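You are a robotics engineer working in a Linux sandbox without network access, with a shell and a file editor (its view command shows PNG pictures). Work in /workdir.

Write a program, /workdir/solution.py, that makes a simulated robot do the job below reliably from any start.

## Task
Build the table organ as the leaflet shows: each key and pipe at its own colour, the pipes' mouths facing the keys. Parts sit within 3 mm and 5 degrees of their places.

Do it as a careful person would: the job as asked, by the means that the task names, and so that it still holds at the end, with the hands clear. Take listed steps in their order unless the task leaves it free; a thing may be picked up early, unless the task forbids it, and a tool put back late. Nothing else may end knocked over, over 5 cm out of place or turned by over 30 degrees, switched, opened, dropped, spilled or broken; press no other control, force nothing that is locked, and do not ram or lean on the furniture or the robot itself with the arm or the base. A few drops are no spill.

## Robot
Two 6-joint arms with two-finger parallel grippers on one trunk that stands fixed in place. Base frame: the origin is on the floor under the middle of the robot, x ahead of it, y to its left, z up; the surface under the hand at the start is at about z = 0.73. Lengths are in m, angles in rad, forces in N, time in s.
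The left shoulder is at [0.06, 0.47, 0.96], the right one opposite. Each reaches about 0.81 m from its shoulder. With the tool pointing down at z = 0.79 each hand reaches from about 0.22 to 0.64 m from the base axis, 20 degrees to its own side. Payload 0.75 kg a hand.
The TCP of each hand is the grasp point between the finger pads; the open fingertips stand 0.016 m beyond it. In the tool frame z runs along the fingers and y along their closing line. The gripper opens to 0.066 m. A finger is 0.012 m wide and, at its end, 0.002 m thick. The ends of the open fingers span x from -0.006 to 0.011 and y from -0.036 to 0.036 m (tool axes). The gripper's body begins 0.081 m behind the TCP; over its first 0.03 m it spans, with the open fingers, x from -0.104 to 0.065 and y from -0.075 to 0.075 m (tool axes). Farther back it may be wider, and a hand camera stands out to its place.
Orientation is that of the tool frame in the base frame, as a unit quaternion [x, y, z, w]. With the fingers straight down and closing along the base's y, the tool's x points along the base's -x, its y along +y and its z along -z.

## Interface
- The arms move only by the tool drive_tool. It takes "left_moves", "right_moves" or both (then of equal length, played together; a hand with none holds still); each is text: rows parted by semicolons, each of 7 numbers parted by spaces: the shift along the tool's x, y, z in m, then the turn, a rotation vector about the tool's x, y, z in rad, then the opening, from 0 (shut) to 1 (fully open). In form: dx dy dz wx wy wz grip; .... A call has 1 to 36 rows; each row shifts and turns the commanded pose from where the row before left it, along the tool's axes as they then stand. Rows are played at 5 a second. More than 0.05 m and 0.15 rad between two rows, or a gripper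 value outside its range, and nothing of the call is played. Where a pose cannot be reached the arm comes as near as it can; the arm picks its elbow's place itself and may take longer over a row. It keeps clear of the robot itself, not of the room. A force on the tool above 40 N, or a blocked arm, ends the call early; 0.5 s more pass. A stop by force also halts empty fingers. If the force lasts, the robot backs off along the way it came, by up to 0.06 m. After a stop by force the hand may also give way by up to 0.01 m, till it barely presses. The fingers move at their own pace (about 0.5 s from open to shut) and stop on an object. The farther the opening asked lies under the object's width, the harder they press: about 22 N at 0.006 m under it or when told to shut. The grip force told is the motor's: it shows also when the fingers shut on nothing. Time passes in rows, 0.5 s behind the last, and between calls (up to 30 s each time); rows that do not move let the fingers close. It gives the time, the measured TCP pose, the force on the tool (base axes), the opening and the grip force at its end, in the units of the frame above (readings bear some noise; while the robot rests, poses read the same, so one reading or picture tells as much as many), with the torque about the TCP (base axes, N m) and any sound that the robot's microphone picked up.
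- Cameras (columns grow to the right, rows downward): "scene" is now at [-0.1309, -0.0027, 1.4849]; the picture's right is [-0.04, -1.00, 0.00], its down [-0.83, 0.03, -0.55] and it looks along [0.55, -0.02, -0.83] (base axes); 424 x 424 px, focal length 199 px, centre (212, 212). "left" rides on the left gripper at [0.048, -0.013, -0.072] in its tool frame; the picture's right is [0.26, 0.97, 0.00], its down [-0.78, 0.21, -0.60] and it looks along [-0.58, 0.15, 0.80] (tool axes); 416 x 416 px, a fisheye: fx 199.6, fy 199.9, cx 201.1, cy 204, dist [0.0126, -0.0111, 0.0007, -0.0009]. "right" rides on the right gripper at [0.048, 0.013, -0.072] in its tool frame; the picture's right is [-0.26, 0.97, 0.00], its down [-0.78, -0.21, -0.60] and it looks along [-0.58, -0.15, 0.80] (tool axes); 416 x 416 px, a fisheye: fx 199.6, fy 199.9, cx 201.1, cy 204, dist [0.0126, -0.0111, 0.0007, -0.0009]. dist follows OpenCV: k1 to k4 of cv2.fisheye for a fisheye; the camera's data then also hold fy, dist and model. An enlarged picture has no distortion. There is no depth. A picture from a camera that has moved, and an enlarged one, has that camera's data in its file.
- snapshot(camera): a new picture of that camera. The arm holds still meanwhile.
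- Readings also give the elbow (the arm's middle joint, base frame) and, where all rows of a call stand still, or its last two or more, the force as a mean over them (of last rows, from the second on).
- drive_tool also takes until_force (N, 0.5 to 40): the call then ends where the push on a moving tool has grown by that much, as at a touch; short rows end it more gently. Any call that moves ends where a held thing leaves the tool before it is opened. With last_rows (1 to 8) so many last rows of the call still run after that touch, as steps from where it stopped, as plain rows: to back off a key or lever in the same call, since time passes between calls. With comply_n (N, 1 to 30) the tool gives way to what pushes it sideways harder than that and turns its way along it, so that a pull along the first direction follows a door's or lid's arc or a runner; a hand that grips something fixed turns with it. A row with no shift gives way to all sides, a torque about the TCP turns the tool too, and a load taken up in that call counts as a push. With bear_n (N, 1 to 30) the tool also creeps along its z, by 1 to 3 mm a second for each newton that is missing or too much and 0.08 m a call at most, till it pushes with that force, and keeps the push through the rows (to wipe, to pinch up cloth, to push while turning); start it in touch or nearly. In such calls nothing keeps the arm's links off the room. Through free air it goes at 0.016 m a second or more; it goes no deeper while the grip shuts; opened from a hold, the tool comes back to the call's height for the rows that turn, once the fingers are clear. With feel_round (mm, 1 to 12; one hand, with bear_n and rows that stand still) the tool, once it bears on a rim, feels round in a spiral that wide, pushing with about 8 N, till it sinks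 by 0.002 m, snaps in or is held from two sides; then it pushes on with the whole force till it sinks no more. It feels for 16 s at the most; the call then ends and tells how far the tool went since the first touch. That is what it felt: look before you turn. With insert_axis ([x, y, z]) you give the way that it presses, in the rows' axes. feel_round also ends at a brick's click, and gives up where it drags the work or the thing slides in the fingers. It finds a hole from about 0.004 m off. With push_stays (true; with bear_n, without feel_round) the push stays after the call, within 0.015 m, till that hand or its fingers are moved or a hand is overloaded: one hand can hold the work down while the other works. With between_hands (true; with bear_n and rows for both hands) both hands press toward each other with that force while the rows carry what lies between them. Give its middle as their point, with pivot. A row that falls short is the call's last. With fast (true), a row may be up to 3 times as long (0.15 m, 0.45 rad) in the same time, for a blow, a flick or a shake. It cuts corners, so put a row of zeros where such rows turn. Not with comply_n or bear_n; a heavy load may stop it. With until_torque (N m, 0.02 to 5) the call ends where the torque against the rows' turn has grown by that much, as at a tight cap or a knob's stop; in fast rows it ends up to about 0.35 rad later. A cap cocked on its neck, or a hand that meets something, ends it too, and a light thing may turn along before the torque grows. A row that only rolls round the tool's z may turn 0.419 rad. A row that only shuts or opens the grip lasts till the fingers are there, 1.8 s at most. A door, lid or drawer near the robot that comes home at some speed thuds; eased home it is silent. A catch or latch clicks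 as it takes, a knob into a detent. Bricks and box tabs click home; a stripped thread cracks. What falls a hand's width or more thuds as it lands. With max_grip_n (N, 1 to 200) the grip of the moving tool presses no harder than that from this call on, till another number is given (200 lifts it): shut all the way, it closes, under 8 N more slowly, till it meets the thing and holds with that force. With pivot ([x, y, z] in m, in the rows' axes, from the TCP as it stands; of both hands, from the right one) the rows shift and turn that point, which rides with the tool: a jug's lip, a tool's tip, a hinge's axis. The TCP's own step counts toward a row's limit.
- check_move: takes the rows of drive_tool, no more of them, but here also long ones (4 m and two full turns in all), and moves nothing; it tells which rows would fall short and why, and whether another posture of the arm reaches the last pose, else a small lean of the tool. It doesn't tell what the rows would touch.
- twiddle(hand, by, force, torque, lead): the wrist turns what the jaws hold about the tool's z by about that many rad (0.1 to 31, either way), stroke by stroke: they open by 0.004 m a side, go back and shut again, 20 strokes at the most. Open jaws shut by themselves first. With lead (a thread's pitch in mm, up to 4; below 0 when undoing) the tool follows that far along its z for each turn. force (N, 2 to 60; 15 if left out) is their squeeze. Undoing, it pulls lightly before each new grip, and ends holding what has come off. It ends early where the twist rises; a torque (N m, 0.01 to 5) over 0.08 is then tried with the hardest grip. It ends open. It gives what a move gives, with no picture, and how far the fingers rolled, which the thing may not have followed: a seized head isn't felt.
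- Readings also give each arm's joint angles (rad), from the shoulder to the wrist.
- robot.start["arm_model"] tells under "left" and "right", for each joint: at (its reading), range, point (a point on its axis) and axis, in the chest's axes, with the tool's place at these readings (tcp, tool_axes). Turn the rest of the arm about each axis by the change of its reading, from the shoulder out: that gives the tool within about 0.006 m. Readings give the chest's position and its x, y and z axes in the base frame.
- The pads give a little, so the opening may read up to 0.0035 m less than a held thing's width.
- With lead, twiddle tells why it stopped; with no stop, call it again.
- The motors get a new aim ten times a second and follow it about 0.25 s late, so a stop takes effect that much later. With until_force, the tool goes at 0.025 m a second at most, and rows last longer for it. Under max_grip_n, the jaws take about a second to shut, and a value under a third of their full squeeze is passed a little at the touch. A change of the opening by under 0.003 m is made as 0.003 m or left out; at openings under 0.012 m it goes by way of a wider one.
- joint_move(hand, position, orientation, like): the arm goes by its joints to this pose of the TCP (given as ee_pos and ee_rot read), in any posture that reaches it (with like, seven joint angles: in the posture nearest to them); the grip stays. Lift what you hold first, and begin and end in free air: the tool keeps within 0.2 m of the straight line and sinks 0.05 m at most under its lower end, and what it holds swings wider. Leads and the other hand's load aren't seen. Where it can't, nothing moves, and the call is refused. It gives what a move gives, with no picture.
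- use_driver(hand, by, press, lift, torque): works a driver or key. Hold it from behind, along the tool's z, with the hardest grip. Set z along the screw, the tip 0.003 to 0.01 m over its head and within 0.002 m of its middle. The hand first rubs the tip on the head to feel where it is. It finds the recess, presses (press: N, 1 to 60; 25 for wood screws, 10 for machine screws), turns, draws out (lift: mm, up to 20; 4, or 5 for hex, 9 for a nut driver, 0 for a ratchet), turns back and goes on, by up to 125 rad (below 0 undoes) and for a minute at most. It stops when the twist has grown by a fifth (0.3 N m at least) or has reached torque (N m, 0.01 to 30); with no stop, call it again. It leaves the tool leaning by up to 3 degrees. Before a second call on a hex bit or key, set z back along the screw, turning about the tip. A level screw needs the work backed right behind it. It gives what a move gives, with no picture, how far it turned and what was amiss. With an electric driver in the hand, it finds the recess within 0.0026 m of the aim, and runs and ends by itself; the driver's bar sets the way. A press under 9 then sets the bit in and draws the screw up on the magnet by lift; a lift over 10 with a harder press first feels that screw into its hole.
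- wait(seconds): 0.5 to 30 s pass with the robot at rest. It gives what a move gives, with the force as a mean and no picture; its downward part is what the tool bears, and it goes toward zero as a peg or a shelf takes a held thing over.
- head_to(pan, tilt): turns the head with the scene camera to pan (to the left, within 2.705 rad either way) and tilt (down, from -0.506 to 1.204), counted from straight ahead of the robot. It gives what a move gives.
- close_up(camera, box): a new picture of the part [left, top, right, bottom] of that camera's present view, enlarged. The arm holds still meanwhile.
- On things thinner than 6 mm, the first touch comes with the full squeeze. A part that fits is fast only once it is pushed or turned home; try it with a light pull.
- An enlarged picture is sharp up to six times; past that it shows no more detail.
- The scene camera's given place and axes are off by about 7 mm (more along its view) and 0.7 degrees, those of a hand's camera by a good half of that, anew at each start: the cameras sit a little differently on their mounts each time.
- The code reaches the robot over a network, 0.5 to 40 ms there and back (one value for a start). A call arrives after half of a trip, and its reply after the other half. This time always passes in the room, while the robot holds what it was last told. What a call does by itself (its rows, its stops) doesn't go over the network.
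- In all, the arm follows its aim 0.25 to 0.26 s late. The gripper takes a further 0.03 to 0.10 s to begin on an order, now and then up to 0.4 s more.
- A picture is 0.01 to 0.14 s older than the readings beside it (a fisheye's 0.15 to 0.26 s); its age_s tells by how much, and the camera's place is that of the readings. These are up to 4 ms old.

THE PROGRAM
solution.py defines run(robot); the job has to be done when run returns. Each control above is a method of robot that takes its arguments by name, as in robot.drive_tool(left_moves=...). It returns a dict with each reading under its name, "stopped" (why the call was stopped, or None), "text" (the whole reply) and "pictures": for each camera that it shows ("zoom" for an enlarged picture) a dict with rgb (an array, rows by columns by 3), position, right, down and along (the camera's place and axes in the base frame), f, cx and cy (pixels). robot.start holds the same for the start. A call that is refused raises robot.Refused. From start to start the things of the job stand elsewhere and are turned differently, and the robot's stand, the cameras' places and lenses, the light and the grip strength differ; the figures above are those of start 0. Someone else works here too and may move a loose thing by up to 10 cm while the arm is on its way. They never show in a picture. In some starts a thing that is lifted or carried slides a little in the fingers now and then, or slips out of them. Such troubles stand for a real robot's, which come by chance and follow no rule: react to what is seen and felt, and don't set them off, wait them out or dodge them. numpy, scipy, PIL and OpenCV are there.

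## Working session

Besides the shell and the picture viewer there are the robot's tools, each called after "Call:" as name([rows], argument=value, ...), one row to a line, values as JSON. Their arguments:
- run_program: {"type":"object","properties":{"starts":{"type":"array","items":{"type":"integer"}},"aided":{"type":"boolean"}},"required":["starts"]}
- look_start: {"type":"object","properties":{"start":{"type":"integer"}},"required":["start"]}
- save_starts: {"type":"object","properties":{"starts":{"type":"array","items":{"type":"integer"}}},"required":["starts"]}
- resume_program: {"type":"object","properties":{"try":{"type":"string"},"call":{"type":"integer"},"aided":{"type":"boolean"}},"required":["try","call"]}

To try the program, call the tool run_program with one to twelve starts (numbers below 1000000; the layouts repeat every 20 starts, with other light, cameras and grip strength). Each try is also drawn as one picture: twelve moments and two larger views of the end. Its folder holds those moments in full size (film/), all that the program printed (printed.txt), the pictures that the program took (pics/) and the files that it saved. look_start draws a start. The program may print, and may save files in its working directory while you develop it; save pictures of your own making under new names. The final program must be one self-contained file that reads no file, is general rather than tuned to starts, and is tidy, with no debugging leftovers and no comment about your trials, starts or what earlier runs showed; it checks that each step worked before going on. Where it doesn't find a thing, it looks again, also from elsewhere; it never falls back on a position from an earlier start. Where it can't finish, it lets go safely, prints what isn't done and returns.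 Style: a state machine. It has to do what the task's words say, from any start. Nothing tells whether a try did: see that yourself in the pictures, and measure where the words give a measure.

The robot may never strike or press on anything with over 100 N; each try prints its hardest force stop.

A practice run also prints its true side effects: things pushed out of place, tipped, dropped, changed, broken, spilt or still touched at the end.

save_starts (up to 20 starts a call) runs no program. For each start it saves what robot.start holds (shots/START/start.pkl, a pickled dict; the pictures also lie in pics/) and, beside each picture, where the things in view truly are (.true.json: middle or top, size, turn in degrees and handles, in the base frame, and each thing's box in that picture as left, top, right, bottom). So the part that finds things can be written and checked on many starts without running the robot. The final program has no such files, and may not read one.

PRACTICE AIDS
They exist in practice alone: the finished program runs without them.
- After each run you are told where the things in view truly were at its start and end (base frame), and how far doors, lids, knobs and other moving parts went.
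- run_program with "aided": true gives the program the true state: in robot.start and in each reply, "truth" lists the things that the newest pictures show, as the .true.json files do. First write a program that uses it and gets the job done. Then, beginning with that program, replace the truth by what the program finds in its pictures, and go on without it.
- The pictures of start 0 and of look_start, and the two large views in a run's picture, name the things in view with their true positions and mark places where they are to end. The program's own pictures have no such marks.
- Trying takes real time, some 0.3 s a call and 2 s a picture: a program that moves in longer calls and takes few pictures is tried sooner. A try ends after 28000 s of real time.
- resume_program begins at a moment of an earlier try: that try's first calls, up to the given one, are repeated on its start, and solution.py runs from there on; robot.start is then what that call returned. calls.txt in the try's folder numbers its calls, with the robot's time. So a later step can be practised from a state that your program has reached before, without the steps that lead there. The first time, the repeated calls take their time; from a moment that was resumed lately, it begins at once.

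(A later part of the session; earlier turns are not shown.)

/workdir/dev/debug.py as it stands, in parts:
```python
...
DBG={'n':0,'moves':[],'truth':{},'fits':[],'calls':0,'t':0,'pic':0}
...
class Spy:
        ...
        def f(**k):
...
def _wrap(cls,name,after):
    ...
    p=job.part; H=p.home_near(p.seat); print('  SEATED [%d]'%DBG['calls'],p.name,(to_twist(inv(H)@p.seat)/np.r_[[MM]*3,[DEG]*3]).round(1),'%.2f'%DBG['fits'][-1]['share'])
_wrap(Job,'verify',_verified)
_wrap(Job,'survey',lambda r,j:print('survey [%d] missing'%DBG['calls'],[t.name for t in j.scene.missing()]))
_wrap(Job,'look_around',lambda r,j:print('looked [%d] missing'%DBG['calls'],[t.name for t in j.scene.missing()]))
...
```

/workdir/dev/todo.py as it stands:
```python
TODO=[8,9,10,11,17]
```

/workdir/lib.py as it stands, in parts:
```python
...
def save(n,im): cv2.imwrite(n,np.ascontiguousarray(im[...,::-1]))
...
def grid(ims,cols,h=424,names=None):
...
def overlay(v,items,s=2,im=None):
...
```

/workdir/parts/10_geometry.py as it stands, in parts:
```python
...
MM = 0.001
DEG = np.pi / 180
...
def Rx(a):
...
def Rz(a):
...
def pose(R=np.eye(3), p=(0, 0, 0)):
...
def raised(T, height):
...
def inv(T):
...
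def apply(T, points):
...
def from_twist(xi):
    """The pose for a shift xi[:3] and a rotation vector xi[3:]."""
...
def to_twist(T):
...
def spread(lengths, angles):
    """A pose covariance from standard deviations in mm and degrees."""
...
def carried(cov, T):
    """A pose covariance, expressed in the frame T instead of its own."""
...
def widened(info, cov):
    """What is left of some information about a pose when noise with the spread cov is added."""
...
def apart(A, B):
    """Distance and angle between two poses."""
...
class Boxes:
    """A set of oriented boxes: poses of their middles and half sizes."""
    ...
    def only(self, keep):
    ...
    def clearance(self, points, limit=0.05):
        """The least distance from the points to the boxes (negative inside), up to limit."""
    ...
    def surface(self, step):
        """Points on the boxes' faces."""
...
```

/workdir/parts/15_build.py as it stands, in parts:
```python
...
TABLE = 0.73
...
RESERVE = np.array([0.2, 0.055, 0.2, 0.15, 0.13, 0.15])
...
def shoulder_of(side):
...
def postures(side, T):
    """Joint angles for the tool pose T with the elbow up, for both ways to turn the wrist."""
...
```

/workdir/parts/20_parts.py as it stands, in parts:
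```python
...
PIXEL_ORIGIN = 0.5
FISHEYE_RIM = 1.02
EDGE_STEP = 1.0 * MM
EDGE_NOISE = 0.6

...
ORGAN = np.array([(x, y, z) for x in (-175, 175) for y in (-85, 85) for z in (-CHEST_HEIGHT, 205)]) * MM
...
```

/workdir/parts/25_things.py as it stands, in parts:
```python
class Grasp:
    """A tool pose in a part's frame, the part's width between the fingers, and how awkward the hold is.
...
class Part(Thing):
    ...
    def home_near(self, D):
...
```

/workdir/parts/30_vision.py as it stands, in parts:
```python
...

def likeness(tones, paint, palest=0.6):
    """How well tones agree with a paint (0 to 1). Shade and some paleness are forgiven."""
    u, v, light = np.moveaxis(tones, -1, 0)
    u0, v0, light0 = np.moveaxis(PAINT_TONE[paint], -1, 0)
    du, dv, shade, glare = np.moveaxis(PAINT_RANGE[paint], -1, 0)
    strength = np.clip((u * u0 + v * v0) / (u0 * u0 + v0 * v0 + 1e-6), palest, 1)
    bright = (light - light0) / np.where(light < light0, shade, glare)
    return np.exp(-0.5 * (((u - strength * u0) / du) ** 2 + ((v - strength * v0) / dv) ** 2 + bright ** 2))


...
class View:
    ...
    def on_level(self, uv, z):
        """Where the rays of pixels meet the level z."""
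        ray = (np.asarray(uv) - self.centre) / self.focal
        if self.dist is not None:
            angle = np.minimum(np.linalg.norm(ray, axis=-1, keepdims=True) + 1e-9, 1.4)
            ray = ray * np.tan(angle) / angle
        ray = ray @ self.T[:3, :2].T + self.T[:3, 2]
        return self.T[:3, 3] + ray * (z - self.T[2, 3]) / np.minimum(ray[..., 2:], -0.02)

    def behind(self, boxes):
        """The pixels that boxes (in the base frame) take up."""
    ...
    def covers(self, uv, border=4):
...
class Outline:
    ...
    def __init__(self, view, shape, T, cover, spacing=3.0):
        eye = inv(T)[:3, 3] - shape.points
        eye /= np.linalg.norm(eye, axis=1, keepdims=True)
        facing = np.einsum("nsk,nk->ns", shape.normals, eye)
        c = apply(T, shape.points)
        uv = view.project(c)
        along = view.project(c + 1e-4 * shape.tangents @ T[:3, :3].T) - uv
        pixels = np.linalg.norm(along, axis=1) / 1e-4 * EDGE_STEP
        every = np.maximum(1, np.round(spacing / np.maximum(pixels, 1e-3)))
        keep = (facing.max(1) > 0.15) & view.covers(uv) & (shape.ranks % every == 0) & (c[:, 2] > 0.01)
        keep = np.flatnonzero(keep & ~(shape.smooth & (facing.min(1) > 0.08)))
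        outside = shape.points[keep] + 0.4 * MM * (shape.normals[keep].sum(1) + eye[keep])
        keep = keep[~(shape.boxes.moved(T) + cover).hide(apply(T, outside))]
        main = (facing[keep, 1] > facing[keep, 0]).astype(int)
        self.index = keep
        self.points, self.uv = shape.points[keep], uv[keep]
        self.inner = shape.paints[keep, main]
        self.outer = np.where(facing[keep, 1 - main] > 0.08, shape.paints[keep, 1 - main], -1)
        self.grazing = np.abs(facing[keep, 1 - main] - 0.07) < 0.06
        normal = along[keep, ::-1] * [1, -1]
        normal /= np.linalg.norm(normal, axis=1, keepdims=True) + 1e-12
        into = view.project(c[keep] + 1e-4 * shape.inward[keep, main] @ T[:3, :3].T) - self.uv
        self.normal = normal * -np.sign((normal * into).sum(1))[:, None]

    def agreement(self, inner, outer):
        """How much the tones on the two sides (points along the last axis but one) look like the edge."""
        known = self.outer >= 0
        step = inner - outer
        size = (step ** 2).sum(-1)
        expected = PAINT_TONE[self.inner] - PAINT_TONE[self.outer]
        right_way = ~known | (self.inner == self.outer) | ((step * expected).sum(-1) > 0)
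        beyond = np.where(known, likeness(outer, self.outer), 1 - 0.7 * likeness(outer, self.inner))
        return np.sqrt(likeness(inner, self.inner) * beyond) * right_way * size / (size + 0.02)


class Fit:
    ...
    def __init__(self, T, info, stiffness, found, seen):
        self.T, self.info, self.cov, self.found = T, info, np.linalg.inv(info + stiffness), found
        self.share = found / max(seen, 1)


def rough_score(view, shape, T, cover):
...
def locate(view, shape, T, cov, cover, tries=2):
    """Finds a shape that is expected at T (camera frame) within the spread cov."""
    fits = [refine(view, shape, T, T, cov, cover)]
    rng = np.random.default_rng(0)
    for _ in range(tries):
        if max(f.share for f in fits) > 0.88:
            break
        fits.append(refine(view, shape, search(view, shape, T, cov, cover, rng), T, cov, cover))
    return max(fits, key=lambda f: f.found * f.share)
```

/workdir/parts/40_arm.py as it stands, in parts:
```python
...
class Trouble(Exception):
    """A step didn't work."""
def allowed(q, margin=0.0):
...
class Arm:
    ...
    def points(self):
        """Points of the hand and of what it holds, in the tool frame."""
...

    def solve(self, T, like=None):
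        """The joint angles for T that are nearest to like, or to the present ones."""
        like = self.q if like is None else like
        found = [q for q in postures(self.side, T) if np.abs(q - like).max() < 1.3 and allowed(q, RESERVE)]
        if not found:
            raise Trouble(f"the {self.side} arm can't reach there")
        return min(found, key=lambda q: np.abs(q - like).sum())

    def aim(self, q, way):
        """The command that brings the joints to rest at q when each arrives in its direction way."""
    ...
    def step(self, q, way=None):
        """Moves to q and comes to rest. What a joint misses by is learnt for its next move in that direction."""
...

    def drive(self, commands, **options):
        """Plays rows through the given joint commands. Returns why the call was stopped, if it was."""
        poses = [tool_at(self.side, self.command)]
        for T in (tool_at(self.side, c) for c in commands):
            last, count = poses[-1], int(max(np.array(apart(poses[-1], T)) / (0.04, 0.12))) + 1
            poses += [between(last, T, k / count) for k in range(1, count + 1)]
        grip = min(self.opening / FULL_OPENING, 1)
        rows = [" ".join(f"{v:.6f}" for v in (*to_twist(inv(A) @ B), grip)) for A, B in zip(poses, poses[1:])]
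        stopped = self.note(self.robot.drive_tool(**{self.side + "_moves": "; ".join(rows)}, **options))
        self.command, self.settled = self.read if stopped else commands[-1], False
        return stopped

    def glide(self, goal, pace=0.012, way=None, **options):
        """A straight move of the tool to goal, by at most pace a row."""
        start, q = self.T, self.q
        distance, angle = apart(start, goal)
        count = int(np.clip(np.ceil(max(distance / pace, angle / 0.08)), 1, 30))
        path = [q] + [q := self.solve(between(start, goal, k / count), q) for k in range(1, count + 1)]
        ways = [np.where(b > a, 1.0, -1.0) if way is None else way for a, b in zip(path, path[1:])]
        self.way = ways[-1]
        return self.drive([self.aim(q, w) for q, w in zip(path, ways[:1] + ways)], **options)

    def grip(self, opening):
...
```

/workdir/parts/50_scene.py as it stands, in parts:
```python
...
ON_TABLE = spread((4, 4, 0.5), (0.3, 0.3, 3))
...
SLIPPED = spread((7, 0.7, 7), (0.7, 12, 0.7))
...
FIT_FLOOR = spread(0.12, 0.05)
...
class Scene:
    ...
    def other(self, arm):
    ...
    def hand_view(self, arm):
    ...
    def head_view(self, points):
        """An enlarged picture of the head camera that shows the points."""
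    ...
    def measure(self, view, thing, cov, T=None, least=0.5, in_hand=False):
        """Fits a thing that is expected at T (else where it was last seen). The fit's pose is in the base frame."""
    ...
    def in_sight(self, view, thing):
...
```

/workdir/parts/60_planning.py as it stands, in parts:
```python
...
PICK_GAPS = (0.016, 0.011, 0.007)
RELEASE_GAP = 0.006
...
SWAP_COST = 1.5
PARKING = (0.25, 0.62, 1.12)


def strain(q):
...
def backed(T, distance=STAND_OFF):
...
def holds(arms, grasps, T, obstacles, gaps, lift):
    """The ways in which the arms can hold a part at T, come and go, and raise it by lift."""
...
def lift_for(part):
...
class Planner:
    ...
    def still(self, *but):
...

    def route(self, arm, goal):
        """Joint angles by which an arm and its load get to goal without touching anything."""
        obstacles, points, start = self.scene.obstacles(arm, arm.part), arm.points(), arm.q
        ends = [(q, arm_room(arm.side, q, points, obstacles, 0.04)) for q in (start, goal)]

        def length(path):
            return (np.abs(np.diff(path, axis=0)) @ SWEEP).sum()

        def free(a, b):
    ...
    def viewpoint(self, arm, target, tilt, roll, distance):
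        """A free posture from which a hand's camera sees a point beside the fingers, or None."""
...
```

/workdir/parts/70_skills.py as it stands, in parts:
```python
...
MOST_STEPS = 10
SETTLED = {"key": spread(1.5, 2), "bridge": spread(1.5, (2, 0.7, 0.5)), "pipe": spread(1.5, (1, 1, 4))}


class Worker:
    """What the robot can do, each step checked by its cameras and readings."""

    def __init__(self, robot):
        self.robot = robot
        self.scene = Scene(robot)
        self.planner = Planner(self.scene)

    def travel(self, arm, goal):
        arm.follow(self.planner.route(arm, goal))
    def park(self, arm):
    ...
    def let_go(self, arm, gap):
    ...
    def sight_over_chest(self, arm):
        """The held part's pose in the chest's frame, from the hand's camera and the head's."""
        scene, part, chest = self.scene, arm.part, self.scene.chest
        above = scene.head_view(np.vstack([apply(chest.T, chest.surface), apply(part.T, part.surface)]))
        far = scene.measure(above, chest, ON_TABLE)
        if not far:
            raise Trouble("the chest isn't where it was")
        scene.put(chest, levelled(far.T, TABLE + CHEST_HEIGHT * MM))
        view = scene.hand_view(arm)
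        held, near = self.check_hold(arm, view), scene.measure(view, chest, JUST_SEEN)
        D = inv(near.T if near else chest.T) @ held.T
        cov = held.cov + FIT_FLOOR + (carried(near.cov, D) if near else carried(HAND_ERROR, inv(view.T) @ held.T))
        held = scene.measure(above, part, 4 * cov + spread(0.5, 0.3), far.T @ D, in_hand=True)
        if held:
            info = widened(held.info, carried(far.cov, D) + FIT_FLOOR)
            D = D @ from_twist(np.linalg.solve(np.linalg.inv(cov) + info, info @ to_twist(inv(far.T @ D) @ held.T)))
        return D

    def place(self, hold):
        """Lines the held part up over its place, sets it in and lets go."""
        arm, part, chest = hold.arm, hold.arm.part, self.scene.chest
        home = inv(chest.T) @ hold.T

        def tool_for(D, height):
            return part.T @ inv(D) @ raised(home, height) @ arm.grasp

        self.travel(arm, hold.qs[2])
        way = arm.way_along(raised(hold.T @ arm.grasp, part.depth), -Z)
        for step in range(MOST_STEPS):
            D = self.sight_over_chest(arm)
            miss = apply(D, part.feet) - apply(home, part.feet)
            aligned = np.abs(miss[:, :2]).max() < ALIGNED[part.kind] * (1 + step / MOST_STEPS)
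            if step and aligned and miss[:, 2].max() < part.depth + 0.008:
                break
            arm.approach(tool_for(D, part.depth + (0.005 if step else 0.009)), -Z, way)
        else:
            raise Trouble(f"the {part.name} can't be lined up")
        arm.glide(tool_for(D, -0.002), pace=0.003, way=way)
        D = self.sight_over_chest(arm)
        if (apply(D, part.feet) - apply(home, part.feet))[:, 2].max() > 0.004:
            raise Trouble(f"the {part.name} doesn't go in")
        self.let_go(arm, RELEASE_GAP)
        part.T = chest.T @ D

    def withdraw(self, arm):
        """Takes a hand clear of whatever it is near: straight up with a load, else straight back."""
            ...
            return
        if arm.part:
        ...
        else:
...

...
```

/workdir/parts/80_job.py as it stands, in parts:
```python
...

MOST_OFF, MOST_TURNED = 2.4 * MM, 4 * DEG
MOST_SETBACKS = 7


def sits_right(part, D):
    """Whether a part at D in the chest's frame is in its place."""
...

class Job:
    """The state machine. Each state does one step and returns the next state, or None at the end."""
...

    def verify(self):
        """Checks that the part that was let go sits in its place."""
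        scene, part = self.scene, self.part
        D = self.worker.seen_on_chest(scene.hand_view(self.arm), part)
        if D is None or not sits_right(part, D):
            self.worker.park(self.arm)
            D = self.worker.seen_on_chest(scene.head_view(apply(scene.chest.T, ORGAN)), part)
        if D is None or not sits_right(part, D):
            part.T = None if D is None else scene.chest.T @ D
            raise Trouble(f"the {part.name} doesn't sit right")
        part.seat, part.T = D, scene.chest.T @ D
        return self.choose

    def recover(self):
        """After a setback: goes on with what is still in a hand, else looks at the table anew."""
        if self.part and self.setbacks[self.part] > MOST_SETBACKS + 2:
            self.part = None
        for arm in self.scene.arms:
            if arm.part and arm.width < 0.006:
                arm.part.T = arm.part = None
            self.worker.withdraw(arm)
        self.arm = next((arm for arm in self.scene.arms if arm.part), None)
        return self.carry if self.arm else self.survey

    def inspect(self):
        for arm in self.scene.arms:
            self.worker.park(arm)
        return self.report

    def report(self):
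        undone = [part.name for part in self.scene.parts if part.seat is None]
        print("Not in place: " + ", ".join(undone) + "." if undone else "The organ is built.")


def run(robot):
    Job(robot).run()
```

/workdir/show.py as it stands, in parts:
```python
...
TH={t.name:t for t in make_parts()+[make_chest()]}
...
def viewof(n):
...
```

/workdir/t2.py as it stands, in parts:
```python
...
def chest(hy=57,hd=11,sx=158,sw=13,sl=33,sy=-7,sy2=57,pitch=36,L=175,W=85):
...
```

View /workdir/tmp/show.png

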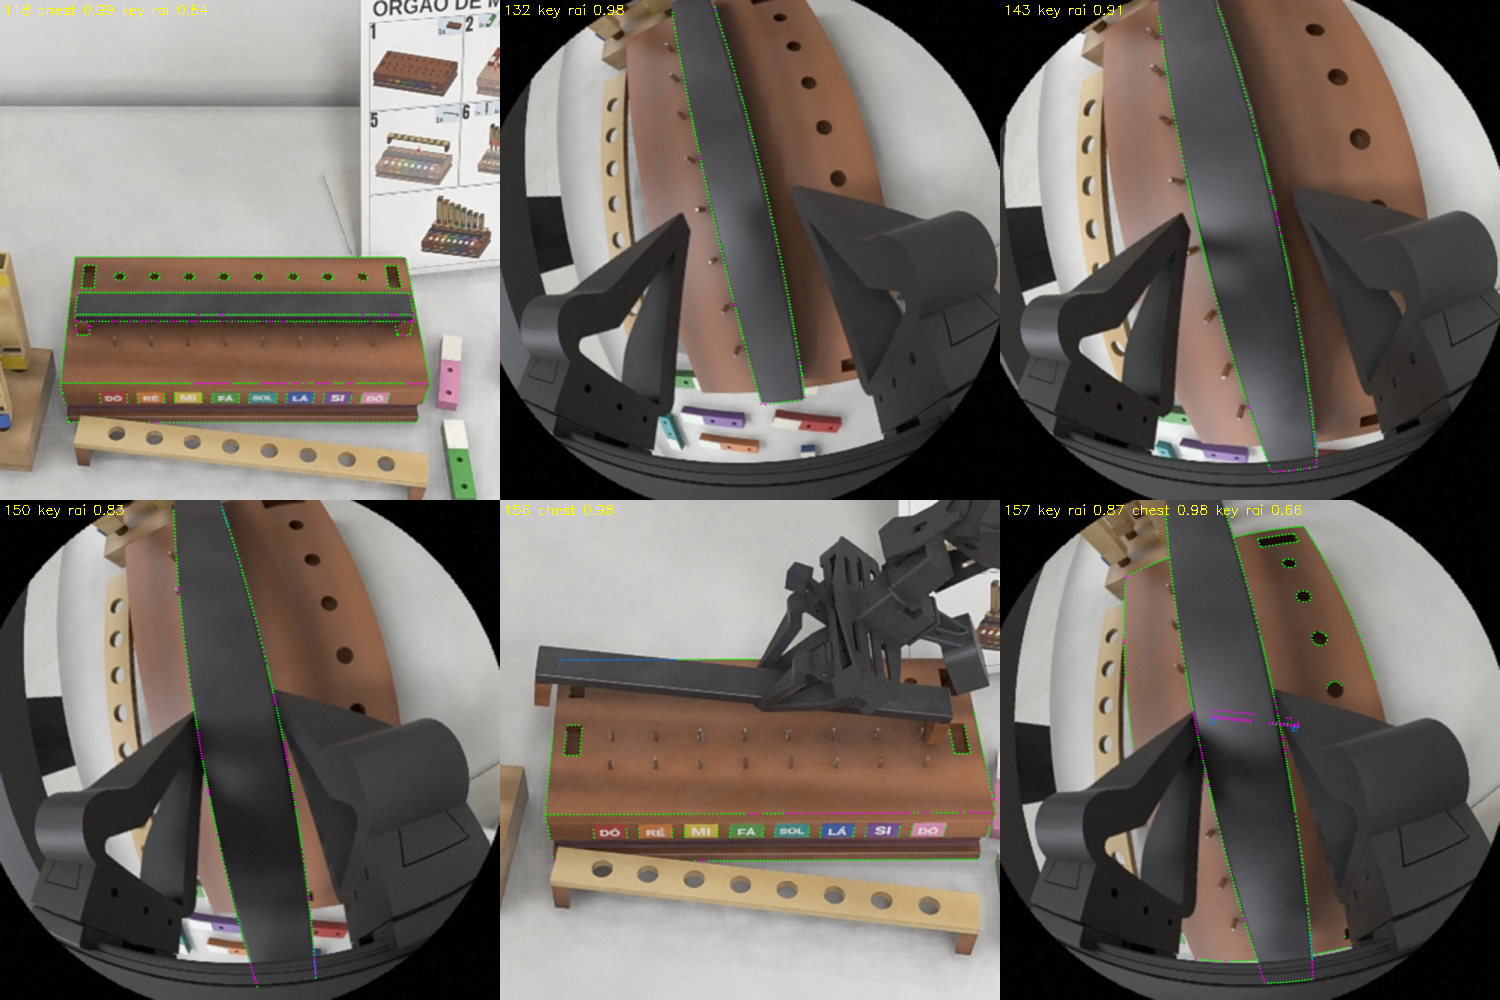

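```bash
cd /workdir && python - <<'E'
import re
p='parts/30_vision.py'; s=open(p).read()
s=s.replace('''def likeness(tones, paint, palest=0.6):
    """How well tones agree with a paint (0 to 1). Shade and some paleness are forgiven."""''','''def likeness(tones, paint, palest=0.6, gloom=0.0):
    """How well tones agree with a paint (0 to 1). Shade, more of it in gloom, and some paleness are forgiven."""''')
s=s.replace('''    bright = (light - light0) / np.where(light < light0, shade, glare)
''','''    bright = np.maximum(light - light0, 0) / glare + np.maximum(light0 - gloom - light, 0) / shade
''')
s=s.replace('''        if self.dist is not None:
            ok &= np.linalg.norm((uv - self.centre) / self.focal, axis=-1) < FISHEYE_RIM
        return ok
''','''        if self.dist is not None:
            ray = (uv - self.centre) / self.focal
            angle = np.linalg.norm(ray, axis=-1)
            ahead_of_hand = 0.8 * np.cos(angle) - 0.6 * ray[..., 1] * np.sinc(angle / np.pi)
            ok &= (angle < FISHEYE_RIM) & (ahead_of_hand > 0.075)
        return ok
''')
s=s.replace('''        self.points, self.uv = shape.points[keep], uv[keep]
''','''        self.points, self.uv = shape.points[keep], uv[keep]
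        self.gloom = np.interp(np.linalg.norm(c[keep], axis=1), *HAND_SHADOW)
''')
s=s.replace('''        beyond = np.where(known, likeness(outer, self.outer), 1 - 0.7 * likeness(outer, self.inner))
        return np.sqrt(likeness(inner, self.inner) * beyond) * right_way * size / (size + 0.02)
''','''        beyond = np.where(known, likeness(outer, self.outer, gloom=self.gloom), 1 - 0.7 * likeness(outer, self.inner))
        return np.sqrt(likeness(inner, self.inner, gloom=self.gloom) * beyond) * right_way * size / (size + 0.02)
''')
open(p,'w').write(s)
p='parts/20_parts.py'; s=open(p).read()
s=s.replace("FISHEYE_RIM = 1.02\n","FISHEYE_RIM = 1.02\nHAND_SHADOW = ((0.06, 0.115), (0.85, 0.0))\n")
open(p,'w').write(s)
E
cat > tmp/a.py <<'E'
import sys; sys.argv=['x','16']
exec(open('show.py').read().split("if __name__")[0])
ims=[]
for n in (346,354,362,367,335,339,157,150):
    F=[f for f in L['fits'] if f['pic']==n]; f=F[0]; v=viewof(n); c=Boxes(*f['cover'])
    fit=locate(v,TH[f['name']].shape,f['T0'],f['cov'],c)
    print(n,f['name'],'%.2f->%.2f'%(f['share'],fit.share),fit.found,(to_twist(inv(f['T0'])@fit.T)/np.r_[[MM]*3,[DEG]*3]).round(1),(np.sqrt(np.diag(fit.cov))/np.r_[[MM]*3,[DEG]*3]).round(2))
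    im=overlay(v,[(TH[f['name']].shape,fit.T,c)],2)
    yy,xx=np.mgrid[:832,:832]; ok=v.covers(np.stack([xx/2,yy/2],-1)); im[~ok,2]=120
    ims.append(im)
save('tmp/show.png',grid([ims[i] for i in (0,5,6)],3,500))
E
python tmp/a.py
```

```text
346 red pipe 0.45->0.75 193 [-1.3  8.9  0.5  0.6  0.5 -0.1] [0.22 0.33 0.05 0.19 0.1  0.42]
354 red pipe 0.44->0.80 207 [-1.2  9.3  0.5  0.7  0.4 -0.2] [0.21 0.32 0.05 0.19 0.09 0.42]
362 red pipe 0.52->0.83 215 [-1.1  9.3  0.5  0.7  0.4 -0.2] [0.2  0.29 0.05 0.17 0.08 0.41]
367 red pipe 0.49->0.83 213 [-1.1 -1.3  0.1 -1.1  0.4 -0.2] [0.2  0.3  0.05 0.17 0.08 0.41]
335 red pipe 0.66->0.84 168 [ 2.1  1.2  0.5 -0.3 -0.4 -2.7] [0.24 0.26 0.04 0.13 0.08 0.79]
339 red pipe 0.64->0.88 178 [-0.7  4.2  1.  -0.2 -0.1 -5.8] [0.24 0.27 0.04 0.13 0.08 0.81]
157 key rail 0.87->0.89 242 [ 4.6 -0.1  1.2 -0.  -7.8 -1.2] [1.5  0.28 0.18 0.45 0.14 0.03]
150 key rail 0.83->0.87 241 [-6.4 -0.   1.1  0.1 10.1 -0.7] [1.5  0.28 0.17 0.44 0.14 0.03]
```

View /workdir/tmp/show.png

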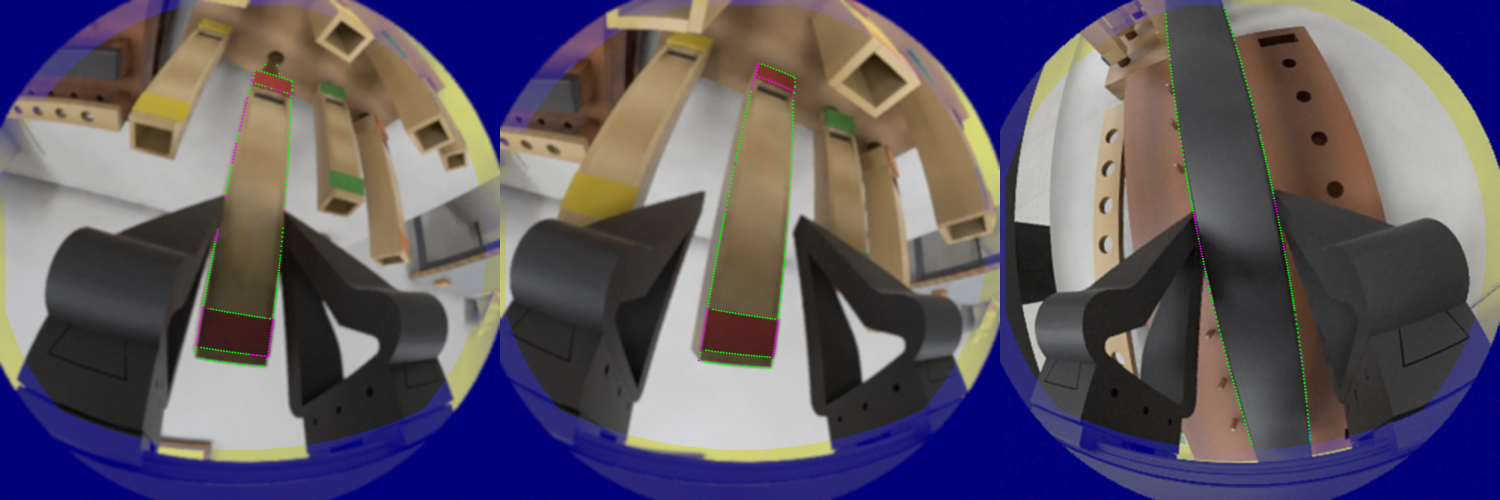

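```bash
cd /workdir && python - <<'E'
p='parts/30_vision.py'; s=open(p).read()
s=s.replace('''        self.share = found / max(seen, 1)
''','''        self.share = found / max(seen, 1)
        self.score = found * self.share
''')
s=s.replace("key=lambda f: f.found * f.share)","key=lambda f: f.score)")
open(p,'w').write(s)

p='parts/40_arm.py'; s=open(p).read()
s=s.replace('''    def drive(self, commands, **options):
        """Plays rows through the given joint commands. Returns why the call was stopped, if it was."""''','''    def drive(self, commands):
        """Plays rows through the given joint commands."""''')
s=s.replace('''"; ".join(rows)}, **options))
        self.command, self.settled = self.read if stopped else commands[-1], False
        return stopped
''','''"; ".join(rows)}))
        self.command, self.settled = self.read if stopped else commands[-1], False
        if stopped:
            raise Trouble(f"the {self.side} arm was stopped: {stopped}")
''')
s=s.replace("def glide(self, goal, pace=0.012, way=None, **options):","def glide(self, goal, pace=0.012, way=None):")
s=s.replace("return self.drive([self.aim(q, w) for q, w in zip(path, ways[:1] + ways)], **options)","self.drive([self.aim(q, w) for q, w in zip(path, ways[:1] + ways)])")
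s=s.replace('''    def solve(self, T, like=None):
        """The joint angles for T that are nearest to like, or to the present ones."""
        like = self.q if like is None else like
        found = [q for q in postures(self.side, T) if np.abs(q - like).max() < 1.3 and allowed(q, RESERVE)]
        if not found:
''','''    def nearby(self, T, like):
        return [q for q in postures(self.side, T) if np.abs(q - like).max() < 1.3 and allowed(q, RESERVE)]

    def solve(self, T, like=None):
        """The joint angles for T that are nearest to like, or to the present ones."""
        like = self.q if like is None else like
        found = self.nearby(T, like)
        if not found:
''')
open(p,'w').write(s)

p='parts/60_planning.py'; s=open(p).read()
s=s.replace('''    def route(self, arm, goal):''','''    def free_spot(self, arm, keep_clear):
        """A Hold that sets the held part down on the table, as near to a way of resting as the grasp allows."""
        part, grasp = arm.part, Grasp(arm.grasp, arm.width)
        obstacles = self.still(part) + keep_clear
        others = obstacles.only(slice(1, None))
        ways = [(part.rests, 0)] * (part.kind != "pipe") + [(part.falls, lean) for lean in (0, 25, 50)]
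        for rests, lean in ways:
            found = []
            for _ in range(1500):
                yaw, spin = self.rng.uniform(-np.pi, np.pi, 2)
                R = Rz(yaw) @ Rx(lean * DEG) @ Rz(spin) @ rests[self.rng.integers(len(rests))].T[:3, :3]
                T = pose(R, (*self.rng.uniform(*FREE_TABLE), TABLE - (part.surface @ R[2]).min()))
                points = apply(T, part.surface)
                if (points[:, :2] > FREE_TABLE[0]).all() and (points[:, :2] < FREE_TABLE[1]).all() and others.clearance(points) > 0.025:
                    found += holds([arm], [grasp], T, obstacles, PICK_GAPS[:1], lift_for(part))
            if found:
                return min(found, key=lambda hold: hold.cost + apart(hold.T, part.T)[0])
        raise Trouble(f"there is no room to put the {part.name} down")

    def route(self, arm, goal):''')
s=s.replace("PARKING = (0.25, 0.62, 1.12)\n","PARKING = (0.25, 0.62, 1.12)\nFREE_TABLE = ((0.3, -0.55), (0.72, 0.55))\n")
open(p,'w').write(s)

p='parts/70_skills.py'; s=open(p).read()
s=s.replace('''SETTLED = {"key": spread(1.5, 2), "bridge": spread(1.5, (2, 0.7, 0.5)), "pipe": spread(1.5, (1, 1, 4))}
''','''SEATED = {"key": spread((0.6, 0.6, 0.3), (0.2, 0.3, 1.2)), "bridge": spread((0.5, 0.5, 0.3), (0.2, 0.05, 0.15)),
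          "pipe": spread(0.4, (0.7, 0.7, 4))}
STUCK = {"key": spread((3, 3, 6), (8, 3, 6)), "bridge": spread((3, 3, 6), (0.2, 1.5, 1)), "pipe": spread((2, 2, 12), (2, 2, 15))}
MOST_OFF, MOST_TURNED = 2.5 * MM, 4 * DEG
''')
s=s.replace('''class Worker:
''','''def in_place(part, D):
    """Whether a part at D in the chest's frame is in its place."""
    home, points = part.home_near(D), np.vstack([part.feet, part.surface.mean(0)])
    return np.linalg.norm(apply(D, points) - apply(home, points), axis=1).max() < MOST_OFF and apart(home, D)[1] < MOST_TURNED


class Worker:
''')
a=s.index("        held = scene.measure(above, part, 4 * cov"); b=s.index("    def place(self")
s=s[:a]+'''        unseen = np.linalg.inv(held.info + np.linalg.inv(carried(SLIPPED, inv(arm.grasp))))
        second = scene.measure(above, part, 4 * cov + unseen + spread(0.5, 0.3), far.T @ D, in_hand=True)
        if second:
            info = widened(second.info, carried(far.cov, D) + FIT_FLOOR)
            xi = np.linalg.solve(np.linalg.inv(cov) + info, info @ to_twist(inv(far.T @ D) @ second.T))
            D, part.T = D @ from_twist(xi), part.T @ from_twist(held.cov @ np.linalg.solve(cov, xi))
            arm.grasp = inv(part.T) @ arm.T
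        return D

'''+s[b:]
a=s.index("    def withdraw(self")
s=s[:a]+'''    def set_down(self, arm, keep_clear=Boxes()):
        """Puts the held part on a free spot of the table."""
        hold = self.planner.free_spot(arm, keep_clear)
        self.travel(arm, hold.qs[2])
        arm.step(hold.qs[2])
        arm.glide(raised(hold.T, -0.002) @ arm.grasp, pace=0.005)
        part = arm.part
        self.let_go(arm, hold.gap)
        part.T = hold.T

    def withdraw(self, arm):
        """Takes a hand clear of whatever it is near: straight up with a load, else straight back."""
        if self.scene.obstacles(arm, arm.part).clearance(apply(arm.T, arm.points())) > 0.025:
            return
        if not arm.part:
            arm.grip(max(arm.opening, arm.width + RELEASE_GAP))
        goals = [raised(arm.T, share * (arm.part.depth + 0.012)) if arm.part else backed(arm.T, share * 0.04) for share in (1, 0.6, 0.3)]
        for goal in [goal for goal in goals if arm.nearby(goal, arm.q)][:1]:
            arm.glide(goal, pace=0.005)

    def near_view(self, part):
        """A picture of a part from the nearer hand's camera."""
        target = apply(part.T, part.surface).mean(0)
        for arm in sorted(self.scene.arms, key=lambda a: np.linalg.norm(target - shoulder_of(a.side))):
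            q = self.planner.viewpoint(arm, target, 25, 0, 0.2)
            if q is not None:
                self.park(self.scene.other(arm))
                self.travel(arm, q)
                return self.scene.hand_view(arm)
        raise Trouble(f"no hand's camera gets to the {part.name}")

    def find_on_chest(self, view, part):
        """The pose in the chest's frame of a part that was set into its place, if the view shows it there or stuck near it."""
        scene = self.scene
        base = scene.measure(view, scene.chest, ON_TABLE)
        if not base:
            return None
        home = part.home_near(inv(scene.chest.T) @ part.T)
        seated, stuck = (scene.measure(view, part, cov[part.kind] + carried(base.cov, home), base.T @ home, 0.6, in_hand=True)
                         for cov in (SEATED, STUCK))
        fit = seated if seated and (not stuck or stuck.score < 1.25 * seated.score) else stuck
        return inv(base.T) @ fit.T if fit else None
'''
open(p,'w').write(s)

p='parts/80_job.py'; s=open(p).read()
a=s.index("MOST_OFF, MOST_TURNED"); b=s.index("class Job")
s=s[:a]+"MOST_SETBACKS = 7\n\n\n"+s[b:]
a=s.index("    def verify(self"); b=s.index("    def report(self")
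s=s[:a]+'''    def verify(self):
        """Checks that the part that was let go sits in its place."""
        scene, part = self.scene, self.part
        D = self.worker.find_on_chest(scene.hand_view(self.arm), part)
        if D is None or not in_place(part, D):
            self.worker.park(self.arm)
            D = self.worker.find_on_chest(scene.head_view(apply(scene.chest.T, ORGAN)), part)
        self.record(part, D)
        return self.choose

    def record(self, part, D):
        part.T = None if D is None else self.scene.chest.T @ D
        part.seat = D if D is not None and in_place(part, D) else None
        if part.seat is None:
            raise Trouble(f"the {part.name} doesn't sit right")

    def recover(self):
        """After a setback: goes on with what is still in a hand, else looks at the table anew."""
        if self.part and self.setbacks[self.part] > MOST_SETBACKS + 2:
            self.part = None
        for arm in sorted(self.scene.arms, key=lambda a: a.part is not None):
            if arm.part and arm.width < 0.006:
                arm.part.T = arm.part = None
            self.worker.withdraw(arm)
        self.arm = next((arm for arm in self.scene.arms if arm.part), None)
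        if self.arm and self.setbacks[self.arm.part] < MOST_SETBACKS:
            return self.carry
        return self.give_up if self.arm else self.survey

    def give_up(self):
        """Lays a part aside that won't go into its place."""
        self.worker.set_down(self.arm)
        return self.survey

    def inspect(self):
        """Looks the organ over with the hands clear. A part that has come out of its place is taken up again."""
        scene, worker = self.scene, self.worker
        for arm in scene.arms:
            worker.park(arm)
        view = scene.head_view(apply(scene.chest.T, ORGAN))
        doubtful = [part for part in scene.parts if part.seat is not None and scene.in_sight(view, part)
                    and ((D := worker.find_on_chest(view, part)) is None or not in_place(part, D))]
        for self.part in doubtful:
            if self.setbacks[self.part] < MOST_SETBACKS:
                self.record(self.part, worker.find_on_chest(worker.near_view(self.part), self.part))
        self.part = None
        for arm in scene.arms:
            worker.park(arm)
        return self.report

'''+s[b:]
open(p,'w').write(s)

p='dev/debug.py'; s=open(p).read()
s=s.replace('''_wrap(Job,'survey',''','''def _found(D,w,view,p):
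    F=DBG['fits'][-2:]
    print('   onchest %d'%DBG['pic'],p.name,None if D is None else (to_twist(inv(p.home_near(D))@D)/np.r_[[MM]*3,[DEG]*3]).round(1),' '.join('%.2f/%d'%(f['share'],f['found']) for f in F),'' if D is not None and in_place(p,D) else 'BAD')
_wrap(Worker,'find_on_chest',_found)
_wrap(Job,'survey',''')
s=s.replace("_wrap(Job,'verify',_verified)\n","")
open(p,'w').write(s)
E
echo "TODO=range(9,18)" > dev/todo.py; ./build.sh dev/debug.py dev/todo.py
```

```text
(no output)
```

Call:
run_program(starts=[5], aided=true)

```text
start 5: the program ran to its end; ended at 752 s after 811 calls; force stops 0; side effects: none; picture: runs/017_start5/film.png
truly, at the start (base frame, m): organ wind chest middle [0.493, -0.05, 0.769], turned -90.0 degrees; black key rail middle [0.265, -0.043, 0.748], turned -96.0 degrees; pipe rack board middle [0.352, -0.054, 0.75], turned -98.0 degrees; red organ key middle [0.494, -0.343, 0.738], turned -112.0 degrees; orange organ key middle [0.376, -0.391, 0.738], turned -99.0 degrees; yellow organ key middle [0.425, -0.525, 0.738], turned -41.0 degrees; green organ key middle [0.359, -0.256, 0.738], turned 88.0 degrees; teal organ key middle [0.282, -0.376, 0.738], turned -8.0 degrees; blue organ key middle [0.49, -0.453, 0.738], turned 179.0 degrees; purple organ key middle [0.369, -0.327, 0.738], turned -97.0 degrees; pink organ key middle [0.469, -0.266, 0.738], turned 78.0 degrees; red lipped organ pipe middle [0.455, 0.23, 0.841], turned -88.0 degrees; orange lipped organ pipe middle [0.467, 0.346, 0.833], turned -110.0 degrees; yellow lipped organ pipe middle [0.449, 0.172, 0.825], turned -91.0 degrees; green lipped organ pipe middle [0.461, 0.287, 0.821], turned -76.0 degrees; teal lipped organ pipe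 middle [0.389, 0.295, 0.815], turned -102.0 degrees
truly, at the end (base frame, m): organ wind chest middle [0.493, -0.05, 0.769], turned -90.0 degrees; black key rail middle [0.265, -0.043, 0.748], turned -96.0 degrees; pipe rack board middle [0.549, -0.051, 0.806], turned -90.0 degrees; red organ key middle [0.494, -0.343, 0.738], turned -112.0 degrees; orange organ key middle [0.376, -0.391, 0.738], turned -99.0 degrees; yellow organ key middle [0.425, -0.525, 0.738], turned -41.0 degrees; green organ key middle [0.359, -0.256, 0.738], turned 88.0 degrees; teal organ key middle [0.282, -0.376, 0.738], turned -8.0 degrees; blue organ key middle [0.49, -0.453, 0.738], turned 179.0 degrees; purple organ key middle [0.369, -0.327, 0.738], turned -97.0 degrees; pink organ key middle [0.469, -0.266, 0.738], turned 78.0 degrees; red lipped organ pipe middle [0.605, 0.411, 0.744], turned 11.0 degrees; orange lipped organ pipe middle [0.548, 0.039, 0.883], turned -90.0 degrees; yellow lipped organ pipe middle [0.531, 0.433, 0.744], turned 11.0 degrees; green lipped organ pipe middle [0.547, -0.033, 0.872], turned -90.0 degrees; teal lipped organ pipe middle [0.547, -0.069, 0.865], turned -90.0 degrees
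Setback: the red pipe doesn't go in.
Setback: the red pipe doesn't go in.
Setback: the red pipe doesn't go in.
Setback: the yellow pipe can't be lined up.
Setback: the left arm can't reach there.
Setback: a move of the right arm was refused: it found no way there; nothing moved.
Setback: the left arm finds no free way.
   onchest 810 pink pipe [ 0.2  0.1  0.1 -0.1  0.4 -1.7] 0.84/81 0.89/71 
Not in place: red key, orange key, yellow key, green key, teal key, blue key, purple key, pink key, key rail, red pipe, yellow pipe.
real 828s cpu 83s
```

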